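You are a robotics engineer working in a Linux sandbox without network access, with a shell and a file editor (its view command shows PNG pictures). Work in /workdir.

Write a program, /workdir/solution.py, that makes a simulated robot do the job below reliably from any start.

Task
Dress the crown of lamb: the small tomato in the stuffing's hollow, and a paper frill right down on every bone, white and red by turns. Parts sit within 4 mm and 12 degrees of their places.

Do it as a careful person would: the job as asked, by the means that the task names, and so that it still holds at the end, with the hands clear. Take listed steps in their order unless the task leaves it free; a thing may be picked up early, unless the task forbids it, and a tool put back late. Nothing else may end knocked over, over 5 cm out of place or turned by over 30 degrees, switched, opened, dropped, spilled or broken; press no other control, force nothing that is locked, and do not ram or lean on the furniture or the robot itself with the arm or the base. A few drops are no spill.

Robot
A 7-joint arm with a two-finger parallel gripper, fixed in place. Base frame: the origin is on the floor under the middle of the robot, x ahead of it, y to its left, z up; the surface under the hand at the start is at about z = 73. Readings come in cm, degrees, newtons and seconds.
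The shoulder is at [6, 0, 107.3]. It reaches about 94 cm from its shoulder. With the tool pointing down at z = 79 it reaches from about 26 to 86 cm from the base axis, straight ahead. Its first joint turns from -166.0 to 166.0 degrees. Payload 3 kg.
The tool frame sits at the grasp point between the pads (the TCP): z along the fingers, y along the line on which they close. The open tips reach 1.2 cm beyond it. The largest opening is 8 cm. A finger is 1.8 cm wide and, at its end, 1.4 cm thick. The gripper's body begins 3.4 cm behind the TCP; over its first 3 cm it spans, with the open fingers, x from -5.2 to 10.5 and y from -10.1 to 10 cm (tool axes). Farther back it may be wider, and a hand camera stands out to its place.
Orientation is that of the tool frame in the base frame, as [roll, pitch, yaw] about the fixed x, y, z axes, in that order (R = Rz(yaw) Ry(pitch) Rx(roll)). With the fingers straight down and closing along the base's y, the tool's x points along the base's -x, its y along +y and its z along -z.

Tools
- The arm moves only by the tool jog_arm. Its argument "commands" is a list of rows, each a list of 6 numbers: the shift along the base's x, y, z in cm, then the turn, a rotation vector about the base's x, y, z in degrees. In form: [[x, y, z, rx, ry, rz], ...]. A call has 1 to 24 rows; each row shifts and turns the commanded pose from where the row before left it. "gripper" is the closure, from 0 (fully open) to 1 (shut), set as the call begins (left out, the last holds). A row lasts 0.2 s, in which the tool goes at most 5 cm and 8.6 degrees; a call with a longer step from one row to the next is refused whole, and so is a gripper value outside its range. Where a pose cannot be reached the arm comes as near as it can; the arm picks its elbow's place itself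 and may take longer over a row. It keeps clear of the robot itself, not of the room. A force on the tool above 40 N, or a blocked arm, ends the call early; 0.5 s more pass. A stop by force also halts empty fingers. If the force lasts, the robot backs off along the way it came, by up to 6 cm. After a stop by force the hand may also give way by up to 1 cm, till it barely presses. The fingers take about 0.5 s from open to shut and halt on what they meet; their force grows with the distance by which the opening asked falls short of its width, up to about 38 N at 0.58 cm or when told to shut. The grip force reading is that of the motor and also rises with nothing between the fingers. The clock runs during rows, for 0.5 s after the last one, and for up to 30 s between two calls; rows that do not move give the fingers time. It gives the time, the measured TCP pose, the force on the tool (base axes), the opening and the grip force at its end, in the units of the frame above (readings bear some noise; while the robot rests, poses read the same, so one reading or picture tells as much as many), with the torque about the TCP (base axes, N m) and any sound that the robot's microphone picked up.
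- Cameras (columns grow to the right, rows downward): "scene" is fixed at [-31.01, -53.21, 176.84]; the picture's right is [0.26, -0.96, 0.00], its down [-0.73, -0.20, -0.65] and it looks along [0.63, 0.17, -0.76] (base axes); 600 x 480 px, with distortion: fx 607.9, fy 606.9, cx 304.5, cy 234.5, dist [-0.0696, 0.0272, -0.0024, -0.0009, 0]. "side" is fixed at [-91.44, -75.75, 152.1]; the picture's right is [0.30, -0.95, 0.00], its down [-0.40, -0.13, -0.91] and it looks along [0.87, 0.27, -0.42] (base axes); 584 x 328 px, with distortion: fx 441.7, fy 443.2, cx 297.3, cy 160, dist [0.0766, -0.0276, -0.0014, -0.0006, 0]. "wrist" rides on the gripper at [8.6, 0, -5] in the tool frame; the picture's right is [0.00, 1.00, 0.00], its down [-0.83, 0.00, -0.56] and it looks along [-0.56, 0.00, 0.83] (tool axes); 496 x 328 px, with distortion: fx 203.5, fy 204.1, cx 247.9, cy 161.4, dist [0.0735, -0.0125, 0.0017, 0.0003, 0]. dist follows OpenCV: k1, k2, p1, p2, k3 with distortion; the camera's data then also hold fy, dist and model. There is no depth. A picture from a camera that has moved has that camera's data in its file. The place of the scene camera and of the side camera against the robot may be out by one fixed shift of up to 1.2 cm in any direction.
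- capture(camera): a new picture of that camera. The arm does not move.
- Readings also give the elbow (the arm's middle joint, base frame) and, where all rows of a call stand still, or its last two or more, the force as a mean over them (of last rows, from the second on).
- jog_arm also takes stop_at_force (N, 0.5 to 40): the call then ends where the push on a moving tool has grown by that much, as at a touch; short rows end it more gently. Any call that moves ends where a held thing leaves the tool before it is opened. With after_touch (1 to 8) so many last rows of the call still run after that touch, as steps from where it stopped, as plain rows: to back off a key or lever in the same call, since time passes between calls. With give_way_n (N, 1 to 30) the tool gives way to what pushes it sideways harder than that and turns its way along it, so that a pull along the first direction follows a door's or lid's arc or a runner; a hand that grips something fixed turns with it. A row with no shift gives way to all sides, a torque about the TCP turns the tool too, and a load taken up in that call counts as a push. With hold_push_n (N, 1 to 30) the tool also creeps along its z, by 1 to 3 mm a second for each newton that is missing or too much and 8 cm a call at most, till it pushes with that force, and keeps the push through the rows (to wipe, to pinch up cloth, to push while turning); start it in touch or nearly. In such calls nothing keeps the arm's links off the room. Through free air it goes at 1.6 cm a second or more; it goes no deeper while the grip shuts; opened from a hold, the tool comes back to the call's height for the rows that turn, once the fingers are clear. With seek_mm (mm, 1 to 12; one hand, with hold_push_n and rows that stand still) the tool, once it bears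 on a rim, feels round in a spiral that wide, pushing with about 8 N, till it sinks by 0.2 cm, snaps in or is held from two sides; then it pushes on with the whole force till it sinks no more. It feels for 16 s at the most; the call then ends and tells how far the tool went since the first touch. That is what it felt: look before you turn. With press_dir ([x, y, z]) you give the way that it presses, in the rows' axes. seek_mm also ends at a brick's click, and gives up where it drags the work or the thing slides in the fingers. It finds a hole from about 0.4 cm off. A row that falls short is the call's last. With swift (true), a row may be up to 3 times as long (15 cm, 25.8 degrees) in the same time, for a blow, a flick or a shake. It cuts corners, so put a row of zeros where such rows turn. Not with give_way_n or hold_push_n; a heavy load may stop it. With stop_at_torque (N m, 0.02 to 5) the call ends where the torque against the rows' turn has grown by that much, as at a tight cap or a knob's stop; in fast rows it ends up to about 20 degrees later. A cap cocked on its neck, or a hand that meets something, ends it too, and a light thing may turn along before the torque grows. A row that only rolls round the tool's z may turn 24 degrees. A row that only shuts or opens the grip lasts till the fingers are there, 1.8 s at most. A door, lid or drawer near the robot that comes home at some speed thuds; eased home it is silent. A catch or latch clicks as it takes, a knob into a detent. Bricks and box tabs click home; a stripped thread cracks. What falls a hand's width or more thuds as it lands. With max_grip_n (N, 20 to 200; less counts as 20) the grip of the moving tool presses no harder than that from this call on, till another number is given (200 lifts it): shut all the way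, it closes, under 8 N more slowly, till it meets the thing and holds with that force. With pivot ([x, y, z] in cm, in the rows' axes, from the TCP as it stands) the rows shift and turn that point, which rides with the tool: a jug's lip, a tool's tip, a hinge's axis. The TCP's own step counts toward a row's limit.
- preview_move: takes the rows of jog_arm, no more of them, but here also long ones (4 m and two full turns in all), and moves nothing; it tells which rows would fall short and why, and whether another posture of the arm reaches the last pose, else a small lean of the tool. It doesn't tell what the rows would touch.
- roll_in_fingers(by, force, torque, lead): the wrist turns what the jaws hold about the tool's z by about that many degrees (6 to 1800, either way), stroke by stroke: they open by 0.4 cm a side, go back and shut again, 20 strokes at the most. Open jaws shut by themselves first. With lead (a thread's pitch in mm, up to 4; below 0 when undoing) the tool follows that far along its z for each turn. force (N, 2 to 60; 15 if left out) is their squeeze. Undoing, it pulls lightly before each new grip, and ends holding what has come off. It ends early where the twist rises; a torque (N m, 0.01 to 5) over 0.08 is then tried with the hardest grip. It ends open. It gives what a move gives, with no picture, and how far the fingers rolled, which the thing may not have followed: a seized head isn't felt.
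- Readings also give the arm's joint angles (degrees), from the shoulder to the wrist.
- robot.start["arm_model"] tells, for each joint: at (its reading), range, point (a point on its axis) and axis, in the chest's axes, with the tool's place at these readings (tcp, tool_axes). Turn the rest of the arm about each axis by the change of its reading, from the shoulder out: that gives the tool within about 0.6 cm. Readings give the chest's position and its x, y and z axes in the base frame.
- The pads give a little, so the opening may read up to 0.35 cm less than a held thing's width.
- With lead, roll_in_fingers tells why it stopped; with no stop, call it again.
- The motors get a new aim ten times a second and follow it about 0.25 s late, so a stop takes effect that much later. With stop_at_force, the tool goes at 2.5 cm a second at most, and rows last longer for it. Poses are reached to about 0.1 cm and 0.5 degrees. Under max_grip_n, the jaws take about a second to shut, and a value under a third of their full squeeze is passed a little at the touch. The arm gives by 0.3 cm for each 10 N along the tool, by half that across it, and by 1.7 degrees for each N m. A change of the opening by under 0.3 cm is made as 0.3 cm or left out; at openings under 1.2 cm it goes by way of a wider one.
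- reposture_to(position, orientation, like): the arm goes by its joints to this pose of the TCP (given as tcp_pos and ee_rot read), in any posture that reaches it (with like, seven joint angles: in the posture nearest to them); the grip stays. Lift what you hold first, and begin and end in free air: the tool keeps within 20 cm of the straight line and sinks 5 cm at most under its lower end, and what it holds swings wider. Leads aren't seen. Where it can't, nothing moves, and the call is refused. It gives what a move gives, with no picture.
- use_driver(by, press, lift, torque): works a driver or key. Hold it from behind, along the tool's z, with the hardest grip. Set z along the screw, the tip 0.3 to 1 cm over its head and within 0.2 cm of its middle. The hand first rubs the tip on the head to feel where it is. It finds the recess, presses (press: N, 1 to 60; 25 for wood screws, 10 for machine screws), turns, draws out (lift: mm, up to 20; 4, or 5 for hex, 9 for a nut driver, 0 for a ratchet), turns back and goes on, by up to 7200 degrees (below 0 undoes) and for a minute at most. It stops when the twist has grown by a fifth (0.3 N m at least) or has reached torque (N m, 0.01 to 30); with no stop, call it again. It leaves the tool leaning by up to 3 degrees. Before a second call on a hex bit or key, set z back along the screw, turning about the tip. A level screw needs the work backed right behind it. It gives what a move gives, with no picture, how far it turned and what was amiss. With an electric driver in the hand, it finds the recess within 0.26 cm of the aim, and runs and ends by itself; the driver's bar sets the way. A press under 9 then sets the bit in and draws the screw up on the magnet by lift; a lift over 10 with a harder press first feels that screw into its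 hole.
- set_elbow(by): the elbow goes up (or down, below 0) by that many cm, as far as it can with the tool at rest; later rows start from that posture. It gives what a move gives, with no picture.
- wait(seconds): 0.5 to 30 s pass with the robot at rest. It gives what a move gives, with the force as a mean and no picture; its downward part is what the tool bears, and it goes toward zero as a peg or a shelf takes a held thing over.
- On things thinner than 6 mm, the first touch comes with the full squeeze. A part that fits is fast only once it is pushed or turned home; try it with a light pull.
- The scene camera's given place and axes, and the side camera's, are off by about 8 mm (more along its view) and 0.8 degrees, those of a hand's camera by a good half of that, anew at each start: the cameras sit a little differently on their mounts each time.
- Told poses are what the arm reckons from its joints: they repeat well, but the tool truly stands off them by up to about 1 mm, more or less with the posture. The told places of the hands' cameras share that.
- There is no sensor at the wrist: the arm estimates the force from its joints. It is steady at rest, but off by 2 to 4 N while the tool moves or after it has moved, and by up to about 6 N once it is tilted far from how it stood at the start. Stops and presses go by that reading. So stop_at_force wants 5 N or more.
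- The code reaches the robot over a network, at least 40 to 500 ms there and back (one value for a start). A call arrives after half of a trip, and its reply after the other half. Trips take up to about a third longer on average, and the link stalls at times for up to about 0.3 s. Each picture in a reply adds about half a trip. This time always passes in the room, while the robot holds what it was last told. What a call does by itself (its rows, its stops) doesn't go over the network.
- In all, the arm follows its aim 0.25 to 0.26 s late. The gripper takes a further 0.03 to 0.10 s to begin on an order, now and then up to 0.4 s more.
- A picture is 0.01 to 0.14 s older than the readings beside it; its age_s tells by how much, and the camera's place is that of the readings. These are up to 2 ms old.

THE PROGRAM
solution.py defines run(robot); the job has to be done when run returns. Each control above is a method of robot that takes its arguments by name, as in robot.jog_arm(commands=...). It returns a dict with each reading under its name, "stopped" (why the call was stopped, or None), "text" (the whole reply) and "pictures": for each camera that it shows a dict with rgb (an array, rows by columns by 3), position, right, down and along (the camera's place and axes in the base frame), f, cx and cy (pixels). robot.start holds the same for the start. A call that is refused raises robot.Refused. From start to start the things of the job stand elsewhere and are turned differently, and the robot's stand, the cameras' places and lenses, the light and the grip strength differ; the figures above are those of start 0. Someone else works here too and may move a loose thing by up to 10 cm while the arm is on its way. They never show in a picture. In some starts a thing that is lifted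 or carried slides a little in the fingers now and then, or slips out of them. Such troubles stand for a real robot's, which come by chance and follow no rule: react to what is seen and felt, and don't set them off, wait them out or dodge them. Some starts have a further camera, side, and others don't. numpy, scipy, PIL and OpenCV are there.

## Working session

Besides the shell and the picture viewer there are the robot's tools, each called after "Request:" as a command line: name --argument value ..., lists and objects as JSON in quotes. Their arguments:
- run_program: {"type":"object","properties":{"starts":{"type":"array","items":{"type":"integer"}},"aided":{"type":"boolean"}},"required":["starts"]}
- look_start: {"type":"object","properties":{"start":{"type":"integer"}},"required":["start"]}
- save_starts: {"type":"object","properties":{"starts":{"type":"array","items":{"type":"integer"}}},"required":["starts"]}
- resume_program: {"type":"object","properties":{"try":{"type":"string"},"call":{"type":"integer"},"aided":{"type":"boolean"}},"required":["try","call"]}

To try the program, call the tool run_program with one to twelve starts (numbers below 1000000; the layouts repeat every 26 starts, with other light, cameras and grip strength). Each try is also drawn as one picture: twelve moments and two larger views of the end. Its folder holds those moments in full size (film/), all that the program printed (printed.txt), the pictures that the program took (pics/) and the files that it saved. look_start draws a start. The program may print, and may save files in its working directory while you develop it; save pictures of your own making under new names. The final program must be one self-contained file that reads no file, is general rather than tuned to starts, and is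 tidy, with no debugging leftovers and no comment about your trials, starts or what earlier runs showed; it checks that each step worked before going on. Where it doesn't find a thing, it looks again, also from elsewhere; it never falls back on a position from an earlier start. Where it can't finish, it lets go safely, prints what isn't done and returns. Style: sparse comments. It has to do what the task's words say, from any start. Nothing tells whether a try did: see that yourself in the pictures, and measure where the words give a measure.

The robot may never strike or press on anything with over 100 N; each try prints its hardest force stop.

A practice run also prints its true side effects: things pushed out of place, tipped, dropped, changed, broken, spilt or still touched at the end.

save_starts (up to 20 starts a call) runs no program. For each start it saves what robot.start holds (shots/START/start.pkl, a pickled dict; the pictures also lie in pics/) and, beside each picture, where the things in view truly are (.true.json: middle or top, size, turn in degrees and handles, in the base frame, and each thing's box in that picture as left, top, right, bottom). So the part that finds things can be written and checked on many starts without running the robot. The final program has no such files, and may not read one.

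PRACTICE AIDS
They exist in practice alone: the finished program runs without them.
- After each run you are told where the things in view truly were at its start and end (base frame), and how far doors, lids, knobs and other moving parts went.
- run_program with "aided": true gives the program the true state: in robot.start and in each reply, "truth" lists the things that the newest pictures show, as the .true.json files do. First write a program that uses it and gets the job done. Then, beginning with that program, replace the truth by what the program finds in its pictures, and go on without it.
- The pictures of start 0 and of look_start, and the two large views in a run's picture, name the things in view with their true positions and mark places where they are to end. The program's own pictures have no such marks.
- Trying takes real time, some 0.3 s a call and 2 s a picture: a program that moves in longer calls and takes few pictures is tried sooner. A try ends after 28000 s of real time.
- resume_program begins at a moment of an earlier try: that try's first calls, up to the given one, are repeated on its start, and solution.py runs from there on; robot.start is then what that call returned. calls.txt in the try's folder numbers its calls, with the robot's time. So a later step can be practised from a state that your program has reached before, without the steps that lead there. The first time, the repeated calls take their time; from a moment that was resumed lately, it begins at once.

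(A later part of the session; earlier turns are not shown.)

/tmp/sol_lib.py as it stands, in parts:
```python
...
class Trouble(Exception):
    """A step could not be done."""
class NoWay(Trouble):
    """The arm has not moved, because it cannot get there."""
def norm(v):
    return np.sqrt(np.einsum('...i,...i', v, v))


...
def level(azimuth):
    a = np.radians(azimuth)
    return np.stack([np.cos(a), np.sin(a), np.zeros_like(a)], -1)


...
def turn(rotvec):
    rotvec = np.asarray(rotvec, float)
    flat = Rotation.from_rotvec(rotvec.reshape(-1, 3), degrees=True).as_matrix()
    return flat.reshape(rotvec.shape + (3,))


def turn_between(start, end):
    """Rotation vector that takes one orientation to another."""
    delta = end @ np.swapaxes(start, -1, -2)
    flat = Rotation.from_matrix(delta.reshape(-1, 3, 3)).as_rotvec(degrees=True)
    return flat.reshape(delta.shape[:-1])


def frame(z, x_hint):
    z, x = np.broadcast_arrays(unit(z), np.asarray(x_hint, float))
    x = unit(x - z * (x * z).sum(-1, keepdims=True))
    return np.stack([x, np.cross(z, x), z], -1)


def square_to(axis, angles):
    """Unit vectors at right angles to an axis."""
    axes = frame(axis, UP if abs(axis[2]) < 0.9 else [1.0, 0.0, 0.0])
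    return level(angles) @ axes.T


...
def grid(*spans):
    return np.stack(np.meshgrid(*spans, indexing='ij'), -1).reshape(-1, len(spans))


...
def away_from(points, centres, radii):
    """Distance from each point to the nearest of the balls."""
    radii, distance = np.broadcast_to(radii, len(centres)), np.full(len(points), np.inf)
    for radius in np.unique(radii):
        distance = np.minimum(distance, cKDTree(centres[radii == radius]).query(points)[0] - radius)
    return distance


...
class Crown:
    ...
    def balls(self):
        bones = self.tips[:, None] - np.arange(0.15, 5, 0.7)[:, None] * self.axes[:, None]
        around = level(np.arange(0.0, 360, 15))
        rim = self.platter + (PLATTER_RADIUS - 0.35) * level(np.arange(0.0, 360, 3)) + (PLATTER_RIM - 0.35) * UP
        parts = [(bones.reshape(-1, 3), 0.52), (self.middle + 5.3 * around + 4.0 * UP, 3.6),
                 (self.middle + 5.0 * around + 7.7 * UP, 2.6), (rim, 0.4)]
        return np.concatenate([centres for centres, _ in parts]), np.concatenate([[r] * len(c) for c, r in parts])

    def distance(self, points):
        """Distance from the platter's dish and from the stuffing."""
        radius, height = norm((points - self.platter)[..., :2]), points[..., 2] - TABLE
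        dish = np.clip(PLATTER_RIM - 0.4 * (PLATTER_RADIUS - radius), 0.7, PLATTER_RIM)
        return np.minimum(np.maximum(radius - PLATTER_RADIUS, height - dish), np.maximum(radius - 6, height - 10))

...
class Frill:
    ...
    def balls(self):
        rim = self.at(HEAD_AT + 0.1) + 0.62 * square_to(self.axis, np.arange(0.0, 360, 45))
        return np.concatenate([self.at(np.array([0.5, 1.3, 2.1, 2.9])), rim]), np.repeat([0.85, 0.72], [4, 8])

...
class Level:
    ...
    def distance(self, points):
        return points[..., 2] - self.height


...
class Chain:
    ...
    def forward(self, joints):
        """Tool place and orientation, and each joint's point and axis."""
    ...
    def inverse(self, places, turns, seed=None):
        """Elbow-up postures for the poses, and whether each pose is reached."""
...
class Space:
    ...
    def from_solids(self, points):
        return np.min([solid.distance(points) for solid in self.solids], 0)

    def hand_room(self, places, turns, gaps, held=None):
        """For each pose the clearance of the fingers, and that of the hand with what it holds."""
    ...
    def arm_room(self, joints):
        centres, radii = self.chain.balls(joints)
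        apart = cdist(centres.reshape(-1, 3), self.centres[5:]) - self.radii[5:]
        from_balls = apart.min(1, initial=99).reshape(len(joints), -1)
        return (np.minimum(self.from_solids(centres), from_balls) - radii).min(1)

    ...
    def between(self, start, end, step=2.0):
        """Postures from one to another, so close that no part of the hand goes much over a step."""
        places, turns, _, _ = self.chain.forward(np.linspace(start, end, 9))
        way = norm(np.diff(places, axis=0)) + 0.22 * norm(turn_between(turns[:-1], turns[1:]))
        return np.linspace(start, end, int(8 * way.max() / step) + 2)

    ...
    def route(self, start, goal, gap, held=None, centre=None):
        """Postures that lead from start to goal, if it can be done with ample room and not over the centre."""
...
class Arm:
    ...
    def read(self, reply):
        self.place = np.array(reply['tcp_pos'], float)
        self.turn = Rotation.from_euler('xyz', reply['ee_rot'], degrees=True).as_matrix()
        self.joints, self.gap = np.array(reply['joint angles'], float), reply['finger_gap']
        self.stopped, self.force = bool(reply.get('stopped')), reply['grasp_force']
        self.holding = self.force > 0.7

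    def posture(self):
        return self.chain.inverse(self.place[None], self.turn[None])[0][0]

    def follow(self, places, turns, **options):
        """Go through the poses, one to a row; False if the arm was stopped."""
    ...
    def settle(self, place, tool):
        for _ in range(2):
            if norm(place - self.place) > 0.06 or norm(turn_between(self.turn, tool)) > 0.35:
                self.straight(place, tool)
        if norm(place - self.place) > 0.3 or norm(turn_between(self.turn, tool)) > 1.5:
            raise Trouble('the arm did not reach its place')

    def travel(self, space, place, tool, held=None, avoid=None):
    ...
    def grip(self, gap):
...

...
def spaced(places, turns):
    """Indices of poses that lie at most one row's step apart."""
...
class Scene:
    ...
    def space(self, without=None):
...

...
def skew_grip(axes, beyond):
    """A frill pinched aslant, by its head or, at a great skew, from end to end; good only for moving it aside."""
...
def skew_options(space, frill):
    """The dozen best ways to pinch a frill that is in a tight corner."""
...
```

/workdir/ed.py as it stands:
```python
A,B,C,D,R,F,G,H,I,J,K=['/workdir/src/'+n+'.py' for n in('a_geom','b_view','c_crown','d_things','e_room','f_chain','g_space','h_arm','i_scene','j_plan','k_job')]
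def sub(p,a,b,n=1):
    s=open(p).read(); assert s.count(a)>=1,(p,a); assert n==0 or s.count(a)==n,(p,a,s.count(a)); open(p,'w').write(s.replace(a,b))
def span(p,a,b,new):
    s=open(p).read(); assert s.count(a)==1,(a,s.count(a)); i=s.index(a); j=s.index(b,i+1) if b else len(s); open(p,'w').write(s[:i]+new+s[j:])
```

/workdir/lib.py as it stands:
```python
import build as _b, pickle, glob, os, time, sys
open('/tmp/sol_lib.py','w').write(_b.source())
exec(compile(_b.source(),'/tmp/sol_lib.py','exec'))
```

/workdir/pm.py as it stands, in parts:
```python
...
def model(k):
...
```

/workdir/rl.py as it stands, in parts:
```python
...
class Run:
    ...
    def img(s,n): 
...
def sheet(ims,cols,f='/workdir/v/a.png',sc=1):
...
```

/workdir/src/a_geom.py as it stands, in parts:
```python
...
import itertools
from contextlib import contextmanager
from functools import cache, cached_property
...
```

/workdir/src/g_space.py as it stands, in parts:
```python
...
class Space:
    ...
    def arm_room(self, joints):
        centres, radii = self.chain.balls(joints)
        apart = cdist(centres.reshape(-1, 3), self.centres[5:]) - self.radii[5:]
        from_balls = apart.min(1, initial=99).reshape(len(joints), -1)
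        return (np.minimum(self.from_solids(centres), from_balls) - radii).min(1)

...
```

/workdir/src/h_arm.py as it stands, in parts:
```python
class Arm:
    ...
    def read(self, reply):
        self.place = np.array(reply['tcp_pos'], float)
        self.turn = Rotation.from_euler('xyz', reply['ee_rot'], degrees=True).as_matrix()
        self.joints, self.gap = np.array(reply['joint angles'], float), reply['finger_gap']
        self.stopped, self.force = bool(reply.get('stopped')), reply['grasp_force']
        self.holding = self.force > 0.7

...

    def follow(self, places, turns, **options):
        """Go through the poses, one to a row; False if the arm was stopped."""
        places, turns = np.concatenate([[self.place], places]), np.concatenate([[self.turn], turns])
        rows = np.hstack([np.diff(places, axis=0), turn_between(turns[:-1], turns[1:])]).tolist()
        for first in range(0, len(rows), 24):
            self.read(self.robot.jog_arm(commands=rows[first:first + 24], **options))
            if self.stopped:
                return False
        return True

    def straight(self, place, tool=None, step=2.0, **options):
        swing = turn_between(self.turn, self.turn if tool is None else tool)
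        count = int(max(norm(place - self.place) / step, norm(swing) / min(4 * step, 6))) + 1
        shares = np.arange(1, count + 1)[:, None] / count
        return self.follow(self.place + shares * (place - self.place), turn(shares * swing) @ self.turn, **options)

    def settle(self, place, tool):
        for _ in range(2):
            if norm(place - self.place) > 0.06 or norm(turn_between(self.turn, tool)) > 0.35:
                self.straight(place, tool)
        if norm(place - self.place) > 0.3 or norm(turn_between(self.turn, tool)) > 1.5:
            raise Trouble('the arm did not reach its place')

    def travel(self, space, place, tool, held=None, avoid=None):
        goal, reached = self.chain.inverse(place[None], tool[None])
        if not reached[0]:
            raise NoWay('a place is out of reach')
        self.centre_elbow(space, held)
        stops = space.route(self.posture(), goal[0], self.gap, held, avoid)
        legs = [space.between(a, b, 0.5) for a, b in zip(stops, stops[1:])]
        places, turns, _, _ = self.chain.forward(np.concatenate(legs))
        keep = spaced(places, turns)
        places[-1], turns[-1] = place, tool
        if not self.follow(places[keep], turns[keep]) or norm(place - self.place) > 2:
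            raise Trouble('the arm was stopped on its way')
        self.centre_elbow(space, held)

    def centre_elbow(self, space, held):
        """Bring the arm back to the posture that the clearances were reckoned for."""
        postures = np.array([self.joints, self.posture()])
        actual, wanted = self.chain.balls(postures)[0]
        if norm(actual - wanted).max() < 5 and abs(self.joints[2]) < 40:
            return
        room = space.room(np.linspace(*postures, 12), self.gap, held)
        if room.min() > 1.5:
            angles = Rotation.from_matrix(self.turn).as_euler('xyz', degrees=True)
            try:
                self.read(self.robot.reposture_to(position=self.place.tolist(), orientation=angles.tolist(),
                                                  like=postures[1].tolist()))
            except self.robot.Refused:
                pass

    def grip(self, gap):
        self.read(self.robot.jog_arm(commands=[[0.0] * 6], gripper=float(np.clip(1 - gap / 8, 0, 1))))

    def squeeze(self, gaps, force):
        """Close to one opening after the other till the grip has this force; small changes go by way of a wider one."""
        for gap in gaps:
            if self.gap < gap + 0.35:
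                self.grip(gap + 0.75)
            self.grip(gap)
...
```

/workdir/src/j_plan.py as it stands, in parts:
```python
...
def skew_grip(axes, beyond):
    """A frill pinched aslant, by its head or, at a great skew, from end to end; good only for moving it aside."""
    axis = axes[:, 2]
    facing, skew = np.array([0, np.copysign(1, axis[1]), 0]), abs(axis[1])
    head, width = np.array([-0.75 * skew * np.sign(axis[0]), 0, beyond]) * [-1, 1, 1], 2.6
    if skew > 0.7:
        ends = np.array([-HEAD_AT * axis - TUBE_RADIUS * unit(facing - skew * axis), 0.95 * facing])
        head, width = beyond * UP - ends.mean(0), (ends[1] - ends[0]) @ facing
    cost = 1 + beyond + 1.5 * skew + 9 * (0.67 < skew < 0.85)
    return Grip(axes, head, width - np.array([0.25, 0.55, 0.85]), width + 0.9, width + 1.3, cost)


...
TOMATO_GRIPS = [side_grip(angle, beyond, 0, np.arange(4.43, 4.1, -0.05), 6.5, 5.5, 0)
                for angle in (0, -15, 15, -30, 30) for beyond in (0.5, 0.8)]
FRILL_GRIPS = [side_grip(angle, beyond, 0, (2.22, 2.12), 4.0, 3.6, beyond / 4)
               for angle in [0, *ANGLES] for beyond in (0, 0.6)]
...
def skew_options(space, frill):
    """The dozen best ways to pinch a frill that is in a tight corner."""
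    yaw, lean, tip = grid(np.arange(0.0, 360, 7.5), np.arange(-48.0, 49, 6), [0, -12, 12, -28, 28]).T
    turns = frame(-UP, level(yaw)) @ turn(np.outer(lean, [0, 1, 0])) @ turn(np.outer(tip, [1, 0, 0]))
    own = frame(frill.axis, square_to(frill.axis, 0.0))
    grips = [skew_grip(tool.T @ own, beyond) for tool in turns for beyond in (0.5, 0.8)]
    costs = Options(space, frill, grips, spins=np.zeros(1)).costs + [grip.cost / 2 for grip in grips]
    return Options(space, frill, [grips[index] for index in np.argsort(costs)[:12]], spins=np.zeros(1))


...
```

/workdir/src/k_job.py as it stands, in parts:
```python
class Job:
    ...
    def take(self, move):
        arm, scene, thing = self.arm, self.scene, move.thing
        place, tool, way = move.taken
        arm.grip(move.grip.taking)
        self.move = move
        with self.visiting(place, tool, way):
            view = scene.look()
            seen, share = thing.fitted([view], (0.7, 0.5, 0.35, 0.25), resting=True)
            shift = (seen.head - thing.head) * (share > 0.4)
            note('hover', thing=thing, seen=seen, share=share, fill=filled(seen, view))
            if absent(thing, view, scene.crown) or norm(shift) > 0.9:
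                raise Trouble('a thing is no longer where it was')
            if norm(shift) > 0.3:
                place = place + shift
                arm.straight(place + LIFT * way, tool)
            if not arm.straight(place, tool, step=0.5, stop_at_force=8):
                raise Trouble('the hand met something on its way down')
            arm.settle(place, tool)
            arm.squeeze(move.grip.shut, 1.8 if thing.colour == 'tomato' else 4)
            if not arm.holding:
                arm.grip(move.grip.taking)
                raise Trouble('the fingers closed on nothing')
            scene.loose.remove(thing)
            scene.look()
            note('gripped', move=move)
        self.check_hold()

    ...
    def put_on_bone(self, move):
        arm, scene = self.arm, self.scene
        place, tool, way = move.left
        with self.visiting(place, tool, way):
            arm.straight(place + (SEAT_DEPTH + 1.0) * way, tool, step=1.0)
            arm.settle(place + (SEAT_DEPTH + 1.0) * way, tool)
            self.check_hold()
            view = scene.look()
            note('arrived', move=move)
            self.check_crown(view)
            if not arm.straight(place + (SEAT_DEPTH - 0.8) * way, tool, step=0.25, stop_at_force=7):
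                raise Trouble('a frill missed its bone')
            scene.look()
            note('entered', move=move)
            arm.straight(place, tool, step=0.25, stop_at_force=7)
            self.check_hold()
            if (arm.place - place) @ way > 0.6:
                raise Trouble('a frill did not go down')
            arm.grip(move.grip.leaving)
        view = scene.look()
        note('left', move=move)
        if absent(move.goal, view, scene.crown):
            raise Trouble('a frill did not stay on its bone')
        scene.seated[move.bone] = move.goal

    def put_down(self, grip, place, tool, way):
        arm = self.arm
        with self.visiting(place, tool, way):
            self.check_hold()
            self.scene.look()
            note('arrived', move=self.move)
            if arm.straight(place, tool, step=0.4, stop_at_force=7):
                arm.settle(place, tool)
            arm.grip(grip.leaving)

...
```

Request:
resume_program --try "027_start23" --call 445

```text
start 23: the program ran to its end; ended at 755 s after 5 calls; force stops 0; side effects: none; picture: runs/029_start23/film.png
truly, at the start (base frame, cm): paper frill middle [56.1, 27.7, 76.4], turned 90.0 degrees; paper frill middle [62.9, 35.5, 75.4], turned 67.0 degrees; paper frill middle [56.1, 22.1, 76.4], turned 90.0 degrees; paper frill middle [67.7, 22.2, 76.4], turned 90.0 degrees; paper frill middle [46.5, 6.6, 75.4], turned 44.0 degrees; paper frill middle [68.2, 15.4, 76.4], turned -164.0 degrees; paper frill middle [54.9, 33.9, 75.4], turned -103.0 degrees; paper frill middle [80.0, 32.8, 75.4], turned -170.0 degrees; paper frill middle [61.9, 22.2, 76.4], turned 90.0 degrees; paper frill middle [73.5, 22.2, 76.4], turned 90.0 degrees; paper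 frill middle [62.1, 11.7, 75.0], turned -2.0 degrees; paper frill middle [73.5, 16.6, 76.4], turned 90.0 degrees; small tomato middle [62.7, -21.3, 74.8], turned 101.0 degrees; lamb crown roast middle [64.5, -3.0, 80.5], turned -90.0 degrees; serving platter middle [64.5, -3.0, 74.0], turned 90.0 degrees
truly, at the end (base frame, cm): paper frill middle [68.6, 4.2, 86.7], turned 82.0 degrees; paper frill middle [57.3, 1.1, 86.7], turned 45.0 degrees; paper frill middle [60.3, 4.2, 86.7], turned 26.0 degrees; paper frill middle [64.4, -11.2, 86.7], turned 136.0 degrees; paper frill middle [68.6, -10.1, 86.7], turned 107.0 degrees; paper frill middle [71.5, -7.1, 86.7], turned -58.0 degrees; paper frill middle [56.2, -3.0, 86.7], turned -38.0 degrees; paper frill middle [80.0, 32.8, 75.4], turned -170.0 degrees; paper frill middle [60.3, -10.2, 86.7], turned 82.0 degrees; paper frill middle [71.6, 1.0, 86.7], turned 46.0 degrees; paper frill middle [72.7, -3.0, 86.7], turned -44.0 degrees; paper frill middle [64.4, 5.2, 86.7], turned 51.0 degrees; small tomato middle [64.4, -2.9, 83.9], turned -87.0 degrees; lamb crown roast middle [64.5, -3.0, 80.5], turned -90.0 degrees; serving platter middle [64.5, -3.0, 74.0], turned 90.0 degrees; frill board middle [64.8, 22.2, 74.3], turned -90.0 degrees
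{'t': 747.1, 'tcp_pos': [55.04, 2.01, 95.43], 'ee_rot': [-164.0, 22.3, -89.2], 'joint angles': [-108.9, 10.9, 108.3, 146.9, 30.6, 23.6, -116.2], 'stopped': None}
{'t': 748.1, 'tcp_pos': [55.03, 2.0, 95.44], 'ee_rot': [-164.0, 22.3, -89.2], 'joint angles': [-106.5, 13.2, 105.4, 147.4, 26.0, 22.6, -112.9], 'stopped': None}
{'t': 750.7, 'tcp_pos': [55.01, 2.02, 95.4], 'ee_rot': [-164.2, 22.3, -89.4], 'joint angles': [-43.0, -4.0, 43.0, 144.6, 51.2, 31.8, -130.0], 'stopped': None}
{'t': 751.7, 'tcp_pos': [55.01, 2.01, 95.42], 'ee_rot': [-164.2, 22.3, -89.5], 'joint angles': [-43.1, -4.1, 43.0, 144.6, 51.2, 31.8, -130.0], 'stopped': None}
{'t': 753.6, 'tcp_pos': [55.05, 1.96, 95.46], 'ee_rot': [-163.8, 22.2, -89.0], 'joint angles': [2.9, -3.1, -2.9, 145.1, 47.5, 29.7, -128.1], 'stopped': None}
{'t': 755.0, 'tcp_pos': [55.04, 1.96, 95.46], 'ee_rot': [-163.8, 22.1, -89.0], 'joint angles': [15.8, -3.3, -15.8, 145.2, 46.4, 29.1, -127.4], 'stopped': None}
```

```bash
cd /workdir && cat > solution.py <<'E'
import numpy as np
def run(robot):
    k=lambda r:print(*[r.get(q) for q in('tcp_pos','ft_force','ft_torque','stopped')],r['joint angles'][3])
    s=robot.start
    r=robot.jog_arm(commands=[[0]*6]); k(r)
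    for i in range(7):
        r=robot.jog_arm(commands=[[0,0,-.5,0,0,0]]*2,stop_at_force=8); k(r)
        if r['stopped']: break
    robot.capture(camera='scene'); robot.capture(camera='wrist')
E
grep -h "^ 32[0-9]\|^ 33[0-9]" runs/027_start21/notes.txt | cut -c1-150 | head -3; sed -n 330,336p runs/027_start21/calls.txt; sed -n 274,279p runs/027_start24/calls.txt
```

```text
 323 t522/471 arrived true-exp [0.2  0.05 0.04] tilt 15/16 gap 2.46 f 6.6
 323 t522/471  ok stands clear 1.03
 325 t524/473 entered true-exp [ 0.04 -0.04 -0.13] tilt 19/16 gap 2.46 f 6.5
330 537.9 s jog_arm
331 543.5 s jog_arm
332 544.9 s jog_arm
333 545.0 s capture
334 548.6 s jog_arm
335 550.4 s jog_arm
336 555.1 s jog_arm
274 454.1 s jog_arm
275 454.8 s jog_arm
276 454.9 s capture
277 457.1 s jog_arm
278 458.6 s jog_arm
279 464.3 s jog_arm
```

Request:
resume_program --try "027_start21" --call 333

```text
start 21: the program ran to its end; ended at 553 s after 10 calls; force stops 0; side effects: none; picture: runs/030_start21/film.png
truly, at the start (base frame, cm): paper frill middle [54.8, 32.6, 76.4], turned 90.0 degrees; paper frill middle [65.0, 32.9, 76.4], turned 174.0 degrees; paper frill middle [54.8, 27.0, 76.4], turned 90.0 degrees; paper frill middle [66.4, 27.0, 76.4], turned 90.0 degrees; paper frill middle [37.9, 15.5, 75.4], turned 24.0 degrees; paper frill middle [66.4, 21.4, 76.4], turned 90.0 degrees; paper frill middle [60.6, 32.6, 76.4], turned 90.0 degrees; paper frill middle [85.4, 34.1, 75.4], turned -162.0 degrees; paper frill middle [60.6, 27.0, 76.4], turned 90.0 degrees; paper frill middle [72.2, 27.0, 76.4], turned 90.0 degrees; paper frill middle [60.6, 21.4, 76.4], turned 90.0 degrees; paper frill middle [72.2, 21.4, 76.4], turned 90.0 degrees; small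 tomato middle [46.1, -4.9, 74.8], turned -15.0 degrees; drip cup middle [53.7, -26.1, 74.8], turned 90.0 degrees; drip cup middle [53.7, -33.2, 74.8], turned 90.0 degrees; drip cup middle [61.3, -26.1, 74.8], turned 90.0 degrees
truly, at the end (base frame, cm): paper frill middle [64.6, 10.3, 86.7], turned 113.0 degrees; paper frill middle [68.7, 9.2, 86.7], turned 60.0 degrees; paper frill middle [57.3, -2.1, 86.7], turned -10.0 degrees; paper frill middle [60.3, -5.1, 86.7], turned 90.0 degrees; paper frill middle [57.3, 6.2, 86.7], turned 55.0 degrees; paper frill middle [68.7, -5.1, 86.7], turned 167.0 degrees; paper frill middle [71.7, -2.1, 86.7], turned -45.0 degrees; paper frill middle [85.5, 34.1, 75.4], turned -162.0 degrees; paper frill middle [64.5, -6.3, 86.7], turned 114.0 degrees; paper frill middle [60.4, 9.2, 86.7], turned 143.0 degrees; paper frill middle [71.7, 6.1, 86.7], turned 67.0 degrees; paper frill middle [72.8, 2.1, 86.7], turned -31.0 degrees; small tomato middle [64.6, 2.1, 83.9], turned -45.0 degrees; frill board middle [63.5, 27.0, 74.3], turned -90.0 degrees; crown roast leaflet middle [89.4, 7.8, 86.3], turned -90.0 degrees; lamb crown roast middle [64.5, 2.0, 80.5], turned -90.0 degrees
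[85.16, 34.45, 84.73] [-0.9, 0.7, -0.6] [-0.05, -0.03, 0.07] None 49.6
[85.16, 34.46, 83.76] [-0.5, 1.4, -1.3] [-0.28, -0.16, 0.08] None 48.6
[85.17, 34.43, 82.74] [-0.9, 1.3, 0.9] [-0.13, -0.02, 0.25] None 47.6
[85.16, 34.49, 81.74] [-0.7, 1.6, 1.0] [-0.19, 0.0, 0.12] None 46.1
[85.17, 34.45, 80.65] [-1.0, 0.3, 1.7] [-0.22, -0.02, 0.09] None 44.5
[85.17, 34.46, 79.73] [-1.7, -1.1, 1.2] [0.22, -0.08, 0.2] None 43.0
[85.21, 34.55, 78.76] [-0.7, 1.0, -0.7] [-0.23, -0.12, 0.11] None 40.5
[85.19, 34.44, 77.7] [-0.5, 0.2, 0.2] [-0.11, -0.06, 0.18] None 37.7
```

```bash
cd /workdir && ls runs | tail -4 && cat > t_x.py <<'E'
from rl import *
r=Run('027_start24')
m=[e for e in r.notes if e['tag']=='move' and e['pic']==262][0]['move']
P,R,w=m['left']; print(P,w,r.pics[276]['last'])
open('solution.py','w').write(f'''import numpy as np
def run(robot):
    k=lambda r:print(*[r.get(q) for q in('tcp_pos','ft_force','finger_gap','grasp_force','stopped')],[t['centre']+[t['tilt']] for t in r.get('truth',[]) if 'paper' in t['name'] and t['centre'][2]>87])
    w=np.array({w.tolist()})
    r=robot.jog_arm(commands=[[0]*6]); k(r)
    for i in range(8):
        r=robot.jog_arm(commands=[[*(-.25*w),0,0,0]]*2,stop_at_force=7); k(r)
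        if i in (2,4,7): robot.capture(camera='wrist')
''')
E
python t_x.py
```

```text
027_start38
028_start23
029_start23
030_start21
[71.80200712  6.29509843 88.23319861] [0.23790425 0.13920317 0.9612617 ] {'stopped': None, 't': 454.8, 'tcp_pos': [72.78, 6.91, 92.11], 'ee_rot': [-165.1, 6.3, 97.3], 'ft_force': [0.5, -0.5, 0.5], 'ft_torque': [0.09, -0.1, -0.27], 'finger_gap': 2.39, 'grasp_force': 10.1, 'joint angles': [13.5, 40.0, -8.0, 80.2, -1.2, 74.9, 90.7], 'elbow': [32.12, 5.1, 126.19], "joints allow a turn about the tool's z of": [30.0, -320.0], 'chest position': [0.0, 0.01, 107.29], 'chest axes': [[1.0, 0.0, 0.0], [0.0, 1.0, 0.0], [0.0, 0.0, 1.0]]}
```

Request:
resume_program --try "027_start24" --call 276 --aided true

```text
start 24: the program ran to its end; ended at 464 s after 12 calls; force stops 0; side effects: crown frill9 is still touched; picture: runs/031_start24/film.png
truly, at the start (base frame, cm): paper frill middle [54.2, 30.9, 76.4], turned 91.0 degrees; paper frill middle [65.8, 31.2, 76.4], turned 91.0 degrees; paper frill middle [54.3, 25.3, 76.4], turned 91.0 degrees; paper frill middle [65.9, 25.6, 76.4], turned 91.0 degrees; paper frill middle [45.6, 16.5, 75.4], turned -5.0 degrees; paper frill middle [66.0, 20.0, 76.4], turned 91.0 degrees; paper frill middle [60.0, 31.1, 76.4], turned 91.0 degrees; paper frill middle [65.6, 39.4, 75.4], turned 138.0 degrees; paper frill middle [60.1, 25.5, 76.4], turned 91.0 degrees; paper frill middle [71.7, 25.8, 76.4], turned 91.0 degrees; paper frill middle [60.2, 19.9, 76.4], turned 91.0 degrees; paper frill middle [77.1, 18.6, 74.1], turned -97.0 degrees; small tomato middle [49.8, -18.0, 74.8], turned 17.0 degrees
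truly, at the end (base frame, cm): paper frill middle [60.3, 9.1, 86.7], turned 146.0 degrees; paper frill middle [64.4, 10.1, 86.7], turned 123.0 degrees; paper frill middle [68.5, 9.1, 86.7], turned -29.0 degrees; paper frill middle [64.5, -6.3, 86.7], turned 122.0 degrees; paper frill middle [56.2, 2.0, 86.7], turned 47.0 degrees; paper frill middle [71.5, -2.1, 86.7], turned 76.0 degrees; paper frill middle [68.6, -5.2, 86.7], turned 146.0 degrees; paper frill middle [65.6, 39.4, 75.4], turned 138.0 degrees; paper frill middle [60.3, -5.2, 86.7], turned 84.0 degrees; paper frill middle [71.5, 6.1, 86.7], turned 79.0 degrees; paper frill middle [72.8, 2.0, 86.7], turned 62.0 degrees; small tomato middle [64.5, 1.9, 83.9], turned -43.0 degrees; lamb crown roast middle [64.5, 2.0, 80.5], turned -90.0 degrees; serving platter middle [64.5, 2.0, 74.0], turned 90.0 degrees; crown roast leaflet middle [92.4, 13.9, 86.3], turned -91.0 degrees; frill board middle [63.0, 25.5, 74.3], turned -89.0 degrees
[72.8, 6.92, 92.16] [0.4, 0.2, 0.5] 2.39 10.5 None [[72.4, 6.7, 90.6, 17]]
[72.63, 6.81, 91.66] [2.2, -0.1, 4.4] 2.39 10.0 None [[72.3, 6.6, 90.1, 17]]
[72.52, 6.76, 91.17] [2.5, -0.3, 2.8] 2.39 9.9 None [[72.1, 6.5, 89.6, 17]]
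[72.39, 6.63, 90.67] [1.0, 0.4, 2.0] 2.39 10.5 None [[72.0, 6.4, 89.1, 15]]
[72.28, 6.58, 90.17] [0.4, -1.2, 2.6] 2.39 10.6 None [[71.9, 6.3, 88.6, 15]]
[72.16, 6.53, 89.7] [1.4, -1.0, 1.3] 2.39 10.4 None [[71.8, 6.3, 88.1, 15]]
[72.05, 6.48, 89.25] [2.1, -1.1, 1.9] 2.39 10.7 None [[71.7, 6.2, 87.6, 15]]
[71.92, 6.41, 88.75] [2.1, -0.2, 2.5] 2.39 10.5 None [[71.6, 6.2, 87.2, 15]]
[71.83, 6.42, 88.36] [4.4, 1.8, 2.5] 2.39 10.4 None []
```

```bash
cd /workdir && python - <<'E'
from ed import *
sub(H,"self.stopped, self.force = bool(reply.get('stopped')), reply['grasp_force']","self.stopped, self.force = reply.get('stopped') or '', reply['grasp_force']")
span(H,"    def follow(self","    def settle(",'''    def follow(self, places, turns, **options):
        """Go through the poses, one to a row; False if the arm was stopped. A light grip may pass for a lost one."""
        for _ in range(5):
            path, axes = np.concatenate([[self.place], places]), np.concatenate([[self.turn], turns])
            rows = np.hstack([np.diff(path, axis=0), turn_between(axes[:-1], axes[1:])])
            self.read(self.robot.jog_arm(commands=rows.tolist(), **options))
            if not (self.holding and 'held thing' in self.stopped):
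                break
            nearest = np.argmin(norm(places - self.place) + 0.2 * norm(turn_between(turns, self.turn)))
            places, turns = places[nearest:], turns[nearest:]
        return not self.stopped

    def straight(self, place, tool=None, step=2.0, **options):
        swing = turn_between(self.turn, self.turn if tool is None else tool)
        count = min(int(max(norm(place - self.place) / step, norm(swing) / min(4 * step, 6))) + 1, 24)
        shares = np.arange(1, count + 1)[:, None] / count
        return self.follow(self.place + shares * (place - self.place), turn(shares * swing) @ self.turn, **options)

    def feel(self, place, tool, step):
        """Go slowly; False at a touch. The force reading is rough, so only a touch that comes twice counts."""
        return any(self.straight(place, tool, step, stop_at_force=7) for _ in range(2))

''')
span(H,"    def travel(self","    def grip(",'''    def travel(self, space, place, tool, held=None, avoid=None):
        goal, reached = self.chain.inverse(place[None], tool[None])
        if not reached[0]:
            raise NoWay('a place is out of reach')
        stops = space.route(self.posture(), goal[0], self.gap, held, avoid)
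        legs = [space.between(a, b, 0.5) for a, b in zip(stops, stops[1:])]
        places, turns, _, _ = self.chain.forward(np.concatenate(legs))
        keep = spaced(places, turns)
        places[-1], turns[-1] = place, tool
        for rows in np.array_split(keep, len(keep) // 14 + 1):
            self.centre_elbow(space, held)
            if not self.follow(places[rows], turns[rows]) or norm(places[rows[-1]] - self.place) > 2:
                raise Trouble('the arm was stopped on its way')
        self.centre_elbow(space, held)

    def centre_elbow(self, space, held):
        """Bring the arm back to the posture that the clearances were reckoned for, higher up if there is no room."""
        place, tool = self.place, self.turn
        for _ in range(4):
            postures = np.array([self.joints, self.posture()])
            if norm(np.subtract(*self.chain.balls(postures)[0])).max() < 5 and abs(self.joints[2]) < 40:
                break
            if space.room(np.linspace(*postures, 12), self.gap, held).min() > 1.5:
                angles = Rotation.from_matrix(tool).as_euler('xyz', degrees=True)
                with suppress(self.robot.Refused):
                    self.read(self.robot.reposture_to(position=self.place.tolist(), orientation=angles.tolist(),
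                                                      like=postures[1].tolist()))
                break
            above, reached = self.chain.inverse(self.place + np.outer([0, 2, 4], UP), np.array([tool] * 3))
            room = space.room(above, self.gap, held)
            if not reached.all() or room.min() < min(room[0] - 0.1, 1.5):
                break
            self.straight(self.place + 4 * UP, tool)
        if norm(place - self.place) > 0.5:
            self.straight(place, tool)

''')
sub(A,"from contextlib import contextmanager","from contextlib import contextmanager, suppress")
sub(K,"if not arm.straight(place, tool, step=0.5, stop_at_force=8):","if not arm.feel(place, tool, 0.5):")
sub(K,"if not arm.straight(place + (SEAT_DEPTH - 0.8) * way, tool, step=0.25, stop_at_force=7):","if not arm.feel(place + (SEAT_DEPTH - 0.8) * way, tool, 0.25):")
sub(K,"arm.straight(place, tool, step=0.25, stop_at_force=7)","arm.feel(place, tool, 0.25)")
sub(K,"if arm.straight(place, tool, step=0.4, stop_at_force=7):","if arm.feel(place, tool, 0.4):")
E
python - <<'E'
import sys; sys.path.insert(0,'/workdir')
from rl import *
r=Run('027_start38'); ns=list(r.pics); print([n for n in ns if 600<n<635])
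sheet([r.img(n) for n in [n for n in ns if 612<n<630][:6]],3)
E
grep -v " ok \|guess" runs/027_start38/notes.txt | awk '$1>=340' | cut -c1-160 | head -30
```

```text
[602, 604, 607, 609, 611, 614, 616, 618, 622, 625, 628]
   call 339 jog_arm stopped in row 10: the force on the tool changed at [68.71, 14.46, 88.33] []
 342 t592/500 left true-exp [0.01 0.04 0.  ] tilt 16/16 gap 3.63 f 0.0
 354 t619/523 crown [64.38  6.96  0.07 64.42  6.97] [-0.51 -0.26  0.9  -0.2  -0.15 -0.35] 0.66
 411 t695/574   examined red [74.8 47.4 74.1] [ 0.81 -0.57  0.12] 0.76
 411 t695/574 surveyed loose [0, 0, 1] wanted [0, 0, 1] board True clutter 429
 423 t722/596 crown [ 6.438e+01  6.960e+00 -1.000e-02  6.441e+01  6.960e+00] [-0.52 -0.27  0.89 -0.2  -0.15 -0.35] 0.66
 480 t793/643   examined red [74.8 47.4 74.1] [ 0.81 -0.57  0.12] 0.69
 480 t793/643 surveyed loose [0, 0, 1] wanted [0, 0, 1] board True clutter 543
 492 t820/664 crown [ 6.437e+01  6.970e+00 -1.000e-02  6.443e+01  6.990e+00] [-0.52 -0.26  0.9  -0.2  -0.15 -0.35] 0.68
 549 t895/711   examined red [74.8 47.4 74.1] [ 0.81 -0.57  0.12] 0.78
 549 t895/711 surveyed loose [0, 0, 1] wanted [0, 0, 1] board True clutter 400
 561 t922/730 crown [6.437e+01 6.960e+00 1.000e-02 6.442e+01 6.970e+00] [-0.51 -0.27  0.89 -0.2  -0.15 -0.35] 0.67
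 618 t994/776   examined red [74.8 47.4 74.1] [ 0.8  -0.58  0.12] 0.66
 618 t994/776 surveyed loose [0, 0, 1] wanted [0, 0, 1] board True clutter 557
 618 t994/782 move red [74.8 47.4 74.1] ax[ 0.8  -0.58  0.12] skew-38 a59 t32/21 ->[40.8 27.  74.2] c8.4
 622 t1012/790 hover thing [-0.24 -0.04 -0.01] seen [-0.08 -0.06 -0.01] share 0.49 fill 1.0
 625 t1017/793 gripped true-exp [-0.22 -0.37  0.14] tilt 82/83 gap 2.52 f 4.4
 628 t1022/797 arrived true-exp [ 0.   -0.37  0.32] tilt 70/83 gap 2.52 f 3.9
 639 t1042/809   examined red [40.6 27.3 74.2] [ 0.96 -0.24  0.13] 0.66
 639 t1042/810 move red [40.6 27.3 74.2] ax[ 0.96 -0.24  0.13] head a-38 t45/42 ->6 c1.4
 642 t1046/812 hover thing [-0.15  0.05  0.1 ] seen [-0.21  0.02  0.1 ] share 0.49 fill 1.0
 647 t1052/815 gripped true-exp [-0.18  0.03 -0.03] tilt 83/83 gap 2.4 f 5.2
 654 t1065/826 arrived true-exp [-0.27 -0.04 -0.01] tilt 16/16 gap 2.4 f 4.9
 656 t1068/828 entered true-exp [-0.21  0.01 -0.04] tilt 17/17 gap 2.4 f 5.2
 660 t1073/833 left true-exp [-0.03  0.11  0.  ] tilt 16/16 gap 3.6 f 0.0
 672 t1094/844 crown [64.37  6.98 -0.12 64.42  6.96] [-0.52 -0.26  0.9  -0.2  -0.15 -0.35] 0.66
```

View /workdir/v/a.png

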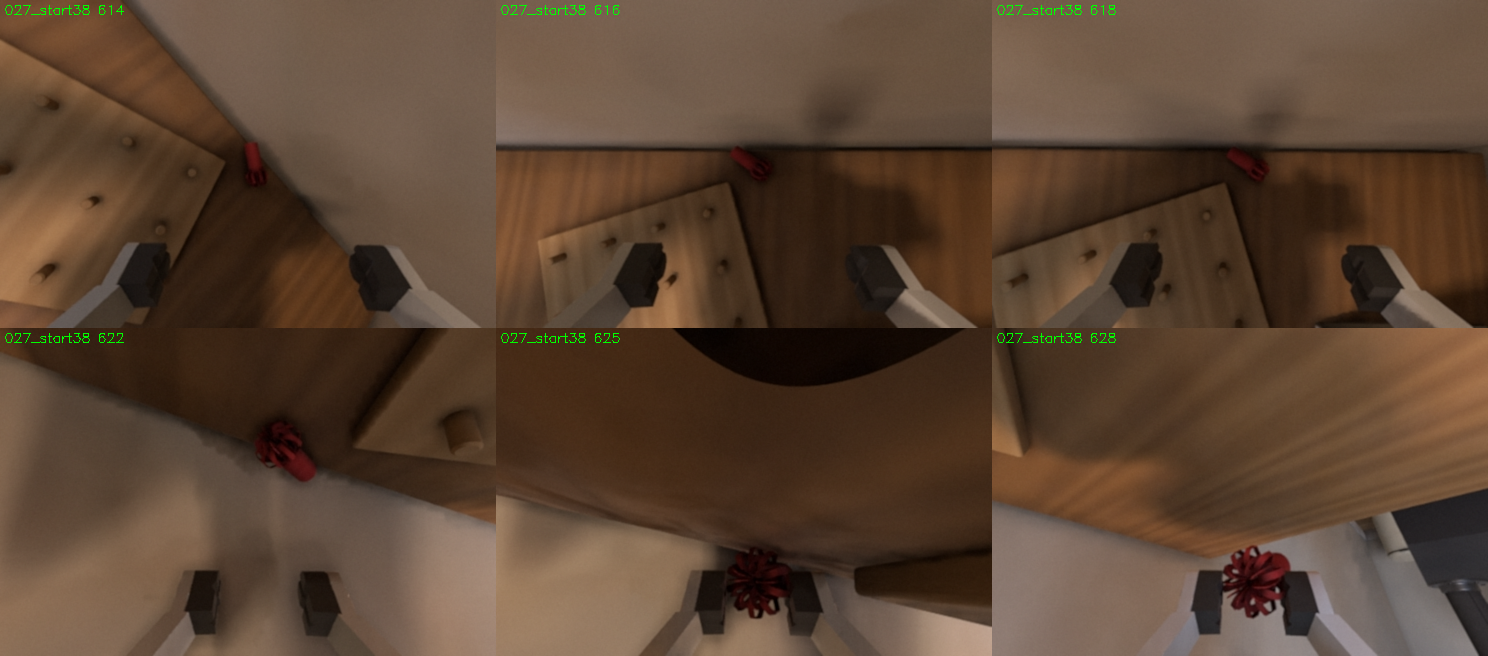

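```bash
cd /workdir && cat mk_models.py; cat > t_x.py <<'E'
from pm import *
sc=model(12)
f=min(sc.loose,key=lambda t:norm(t.middle-[75,47.4,74])); print(f.middle,f.axis,f.head,f.foot)
for u in sc.room.uprights: print(u.point.round(1),u.normal.round(2),u.ends,u.behind,u.distance(f.head),u.distance(f.foot))
sc.loose=[f]; sp=sc.space(f); print(np.sort(norm(sc.clutter[0]-f.middle))[:5], sc.board.values)
yaw,lean,tip=grid(np.arange(0.,360,3.75),np.arange(-60.,61,4),np.arange(-32,33,4)).T
turns=frame(-UP,level(yaw))@turn(np.outer(lean,[0,1,0]))@turn(np.outer(tip,[1,0,0]))
own=frame(f.axis,square_to(f.axis,0.))
for beyond in (0.2,0.5,0.8):
    G=[skew_grip(t.T@own,beyond) for t in turns]
    H=np.array([g.head for g in G]); P=f.head-np.einsum('nij,nj->ni',turns,H); gaps=np.array([g.taking for g in G])
    sk=np.degrees(np.arcsin([abs(g.axes[1,2]) for g in G]))
    fi,ha=sp.hand_room(P,turns,gaps); live=np.flatnonzero((fi>-.1)&(ha>-.3))
    for d in (1.2,3,7):
        a,b=sp.hand_room(P[live]+d*UP,turns[live],gaps[live]); fi[live]=np.minimum(fi[live],a); ha[live]=np.minimum(ha[live],b)
    J,ok=sc.chain.inverse(P[live],turns[live]); ar=sp.arm_room(J)
    q=np.minimum.reduce([fi[live]*3,ha[live],ar/2,np.where(ok,9,-9)])
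    print(beyond,len(live),ok.sum(),(q>.25).sum())
    for lo,hi in((0,30),(30,44),(44,58),(58,91)):
        k=np.argmax(np.where((sk[live]>=lo)&(sk[live]<hi),q,-99)); i=live[k]
        print('  skew %.0f yaw %.0f lean %.0f tip %.0f'%(sk[i],yaw[i],lean[i],tip[i]),'f %.2f h %.2f arm %.1f'%(fi[i],ha[i],ar[k]),ok[k],J[k].round(0))
print(skew_options(sp,f).costs.round(1))
E
time python t_x.py
```

```text
from t_sv import *
seen=set()
for r in runs(*sys.argv[1:])[::-1]:
    k=int(r.d.split('start')[-1])%26
    if k in seen: continue
    seen.add(k)
    try: sc,CV,V,pts,T=scene_for(r)
    except Exception as e: print(r.d,e); seen.discard(k); continue
    sc.board=find_board(V[::3],sc.crown); sc.loose=[thing(t) for t in r.scene['loose']]; sc.map_clutter(V,pts)
    pickle.dump((r.start,sc),open(f'models/{k}.pkl','wb')); print(k,len(sc.loose),len(sc.room.uprights),sc.board is not None,len(sc.clutter[0]),end=' | ',flush=True)
[74.73362604 47.29245402 74.0851385 ] [ 0.80834277 -0.57596315  0.12185407] [76.02697448 46.37091297 74.28010501] [72.79360339 48.67476558 73.79268875]
[61.5 48.6 73. ] [-0. -1.  0.] (-inf, inf) 1.0 3.2434164038433217 0.9430977437365634
[81.5 -2.3 73. ] [-0.88 -0.    0.47] (np.float64(-33.0), np.float64(10.5)) 0 16.551521145076265 19.660641985030203
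[22.25944236 22.31063393 22.44918703 22.67350018 22.89151907] [63.83816608 33.94706194 17.24882573]
0.2 61 0 0
  skew 28 yaw 112 lean 52 tip 4 f 0.10 h -0.20 arm -4.9 False [22. 94.  0. 36. 52. 89. 86.]
  skew 43 yaw 90 lean 52 tip 12 f -0.04 h -0.11 arm -3.1 False [24. 93.  0. 36. 57. 70. 86.]
  skew 44 yaw 278 lean -28 tip -4 f 0.02 h 0.03 arm -3.5 False [ 28.  94.   0.  36.  29.  70. -79.]
  skew 43 yaw 90 lean 52 tip 12 f -0.04 h -0.11 arm -3.1 False [24. 93.  0. 36. 57. 70. 86.]
0.5 124 4 0
  skew 28 yaw 105 lean 56 tip 12 f 0.07 h -0.27 arm -5.4 False [21. 94.  0. 36. 57. 96. 95.]
  skew 43 yaw 289 lean -32 tip 12 f -0.07 h -0.02 arm 3.1 True [  30.   81.   -0.   41.   40.   46. -101.]
  skew 58 yaw 266 lean -28 tip 0 f 0.07 h -0.24 arm 1.3 True [ 31.  78.  -0.  44.  33.  45. -76.]
  skew 43 yaw 86 lean 52 tip 16 f 0.01 h 0.17 arm -3.6 False [24. 94.  0. 36. 57. 72. 89.]
0.8 217 24 2
  skew 28 yaw 98 lean 52 tip 20 f -0.05 h -0.26 arm -5.7 False [ 21.  94.   0.  36.  55. 102. 106.]
  skew 42 yaw 289 lean -28 tip 12 f 0.16 h 0.40 arm 2.3 True [ 30.  79.  -0.  42.  35.  45. -98.]
  skew 58 yaw 266 lean -28 tip 0 f 0.34 h 0.02 arm 1.4 True [ 31.  78.  -0.  45.  33.  45. -76.]
  skew 58 yaw 262 lean -28 tip -4 f 0.09 h -0.18 arm 1.9 True [ 31.  80.  -0.  40.  33.  50. -72.]
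[3.8 inf inf inf inf inf inf inf inf inf inf inf]
real	0m7.526s
user	0m7.380s
sys	0m0.147s
```

```bash
cd /workdir && cat > t_x.py <<'E'
from pm import *
sc=model(12)
f=min(sc.loose,key=lambda t:norm(t.middle-[75,47.4,74]))
sc.loose=[f]; sp=sc.space(f)
yaw,lean,tip=grid(np.arange(0.,360,3.75),np.arange(-60.,61,4),np.arange(-32,33,4)).T
turns=frame(-UP,level(yaw))@turn(np.outer(lean,[0,1,0]))@turn(np.outer(tip,[1,0,0]))
own=frame(f.axis,square_to(f.axis,0.))
G0=[skew_grip(t.T@own,0) for t in turns]; H0=np.array([g.head for g in G0]); gaps=np.array([g.taking for g in G0]); sk=np.degrees(np.arcsin([abs(g.axes[1,2]) for g in G0]))
for beyond in (0.8,1.0):
  for dx in (-.5,0,.5):
    H=H0+[dx,0,beyond]; P=f.head-np.einsum('nij,nj->ni',turns,H)
    fi,ha=sp.hand_room(P,turns,gaps); live=np.flatnonzero((fi>-.1)&(ha>-.3))
    for d in (1.2,3,7):
        a,b=sp.hand_room(P[live]+d*UP,turns[live],gaps[live]); fi[live]=np.minimum(fi[live],a); ha[live]=np.minimum(ha[live],b)
    J,ok=sc.chain.inverse(P[live],turns[live]); ar=sp.arm_room(J)
    q=np.minimum.reduce([fi[live]*3,ha[live],ar/2,np.where(ok,9,-9)])
    print(beyond,dx,len(live),ok.sum(),(q>.25).sum())
    for lo,hi in((0,30),(30,44),(44,58),(58,91)):
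        k=np.argmax(np.where((sk[live]>=lo)&(sk[live]<hi),q,-99)); i=live[k]
        if q[k]>.2: print('  skew %.0f yaw %.0f lean %.0f tip %.0f'%(sk[i],yaw[i],lean[i],tip[i]),'f %.2f h %.2f arm %.1f'%(fi[i],ha[i],ar[k]),ok[k],J[k].round(0),'H',H[i].round(2),'ax',G0[i].axes[:,2].round(2))
E
time python t_x.py; cat t_stress.py
```

```text
0.8 -0.5 286 25 0
0.8 0 217 24 2
  skew 42 yaw 289 lean -28 tip 12 f 0.16 h 0.40 arm 2.3 True [ 30.  79.  -0.  42.  35.  45. -98.] H [0.5 0.  0.8] ax [ 0.65 -0.67 -0.35]
0.8 0.5 156 31 4
  skew 43 yaw 289 lean -32 tip 12 f 0.44 h 0.42 arm 2.9 True [  30.   79.   -0.   42.   41.   46. -101.] H [1.01 0.   0.8 ] ax [ 0.62 -0.68 -0.4 ]
1.0 -0.5 395 67 6
  skew 41 yaw 289 lean -24 tip 12 f 0.13 h 0.71 arm 1.9 True [ 30.  79.  -0.  43.  30.  45. -95.] H [-0.01  0.    1.  ] ax [ 0.69 -0.66 -0.31]
  skew 44 yaw 285 lean -32 tip 8 f 0.27 h 0.30 arm 3.8 True [ 29.  82.  -0.  37.  38.  50. -96.] H [0.02 0.   1.  ] ax [ 0.58 -0.7  -0.42]
1.0 0 317 58 10
  skew 42 yaw 289 lean -28 tip 12 f 0.33 h 0.60 arm 2.4 True [ 30.  79.  -0.  43.  35.  45. -98.] H [0.5 0.  1. ] ax [ 0.65 -0.67 -0.35]
  skew 44 yaw 285 lean -32 tip 8 f 0.53 h 0.56 arm 3.5 True [ 29.  82.  -0.  37.  38.  50. -96.] H [0.52 0.   1.  ] ax [ 0.58 -0.7  -0.42]
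1.0 0.5 230 48 7
  skew 43 yaw 289 lean -32 tip 12 f 0.61 h 0.60 arm 2.9 True [  30.   79.   -0.   43.   41.   46. -101.] H [1.01 0.   1.  ] ax [ 0.62 -0.68 -0.4 ]
from pm import *
def scatter(sc,rng,src):
    while True:
        p=src[rng.integers(len(src))]+np.append(rng.normal(0,5,2),0); a=level(rng.uniform(0,360))
        f=Frill('white',p+1.6*a,a); onb=sc.board.distance(f.head*[1,1,0]+TABLE*UP)<0
        f=f.rests(TABLE+BOARD_TOP*onb)[1]; sp=sc.space(); C,Rr=f.balls()
        if onb and (sc.board.distance(C*[1,1,0]+TABLE*UP)>0).any(): continue
        if min(u.distance(C).min()-u.behind for u in sc.room.uprights)<.8: continue
        if (sp.from_solids(C)-Rr).min()>-.15 and (away_from(C,sp.centres,sp.radii)-Rr).min()>0: return f
def prepared(s):
    sc=model(s); src=np.array([f.middle for f in sc.loose if f.colour!='tomato' and norm(f.middle-sc.board.middle)<28]); sc.loose=[]
    sc.seated={b:sc.crown.frill(b,'red' if b%2 else 'white') for b in range(12)}; sc.tomato=Tomato(sc.crown.hollow)
    return sc,src
if __name__=='__main__':
  for s in [int(a) for a in sys.argv[1:]]:
    sc,src=prepared(s); rng=np.random.default_rng(s); o=[]; n=[0,0,0]
    for i in range(20):
        f=scatter(sc,rng,src); sp=sc.space()
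        if np.isfinite(Options(sp,f,FRILL_GRIPS).costs).any(): n[0]+=1; continue
        if np.isfinite(skew_options(sp,f).costs).any(): n[1]+=1; continue
        n[2]+=1; o.append(f"{f.middle.round(0)} reach{norm((f.middle-sc.chain.shoulder)[:2]):.0f} rim{norm((f.middle-sc.crown.platter)[:2])-13:.0f} up{[round(u.distance(f.middle)) for u in sc.room.uprights if u.distance(f.middle)<12]} b{sc.board.distance(f.middle):.0f}")
    print(s,n,' | '.join(o),flush=True)
real	0m9.363s
user	0m9.378s
sys	0m0.119s
```

```bash
cd /workdir && python - <<'E'
from ed import *
sub(J,"cost = 1 + beyond + 1.5 * skew + 9 * (0.67 < skew < 0.85)","cost = 1 + 2 * beyond ** 3 + 1.5 * skew + 9 * (0.7 < skew < 0.85)")
sub(J,"grid(np.arange(0.0, 360, 7.5), np.arange(-48.0, 49, 6), [0, -12, 12, -28, 28]).T","grid(np.arange(0.0, 360, 3.75), np.arange(-48.0, 49, 4), [0, -6, 6, -12, 12, -20, 20, -28, 28]).T")
sub(J,"for beyond in (0.5, 0.8)]\n    costs","for beyond in (0.5, 0.8, 1.0)]\n    costs")
sub(J,"head, width = np.array([-0.75 * skew * np.sign(axis[0]), 0, beyond]) * [-1, 1, 1], 2.6","head, width = np.array([0.75 * skew * np.sign(axis[0]), 0, beyond]), 2.6")
span(G,"        apart = cdist(centres.reshape","        return (np.minimum(self.from_solids(centres)","        from_balls = away_from(centres.reshape(-1, 3), self.centres[5:], self.radii[5:]).reshape(len(joints), -1)\n")
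E
sed -i 's/        if min(u.distance(C).min()/        if norm((f.middle-sc.chain.shoulder)[:2])>87: continue\n&/' t_stress.py
(time python t_stress.py 12 25 0 3 ) 2>&1 | tail -8 & (time python t_stress.py 22 21 23 4 ) 2>&1 | tail -8; wait
```

```text
22 [13, 6, 1] [33. 82. 74.] reach86 rim26 up[5, 10] b5
21 [8, 12, 0] 
23 [9, 10, 1] [86. 30. 74.] reach85 rim26 up[10, 3] b10
4 [14, 6, 0] 

real	2m55.573s
user	2m51.484s
sys	0m2.708s
12 [9, 11, 0] 
25 [12, 7, 1] [58. 36. 74.] reach63 rim27 up[4] b6
0 [11, 7, 2] [ 80. -34.  74.] reach81 rim26 up[8, 3] b6 | [ 73. -24.  74.] reach71 rim25 up[5] b4
3 [12, 8, 0] 

real	3m50.217s
user	3m45.722s
sys	0m2.803s
```

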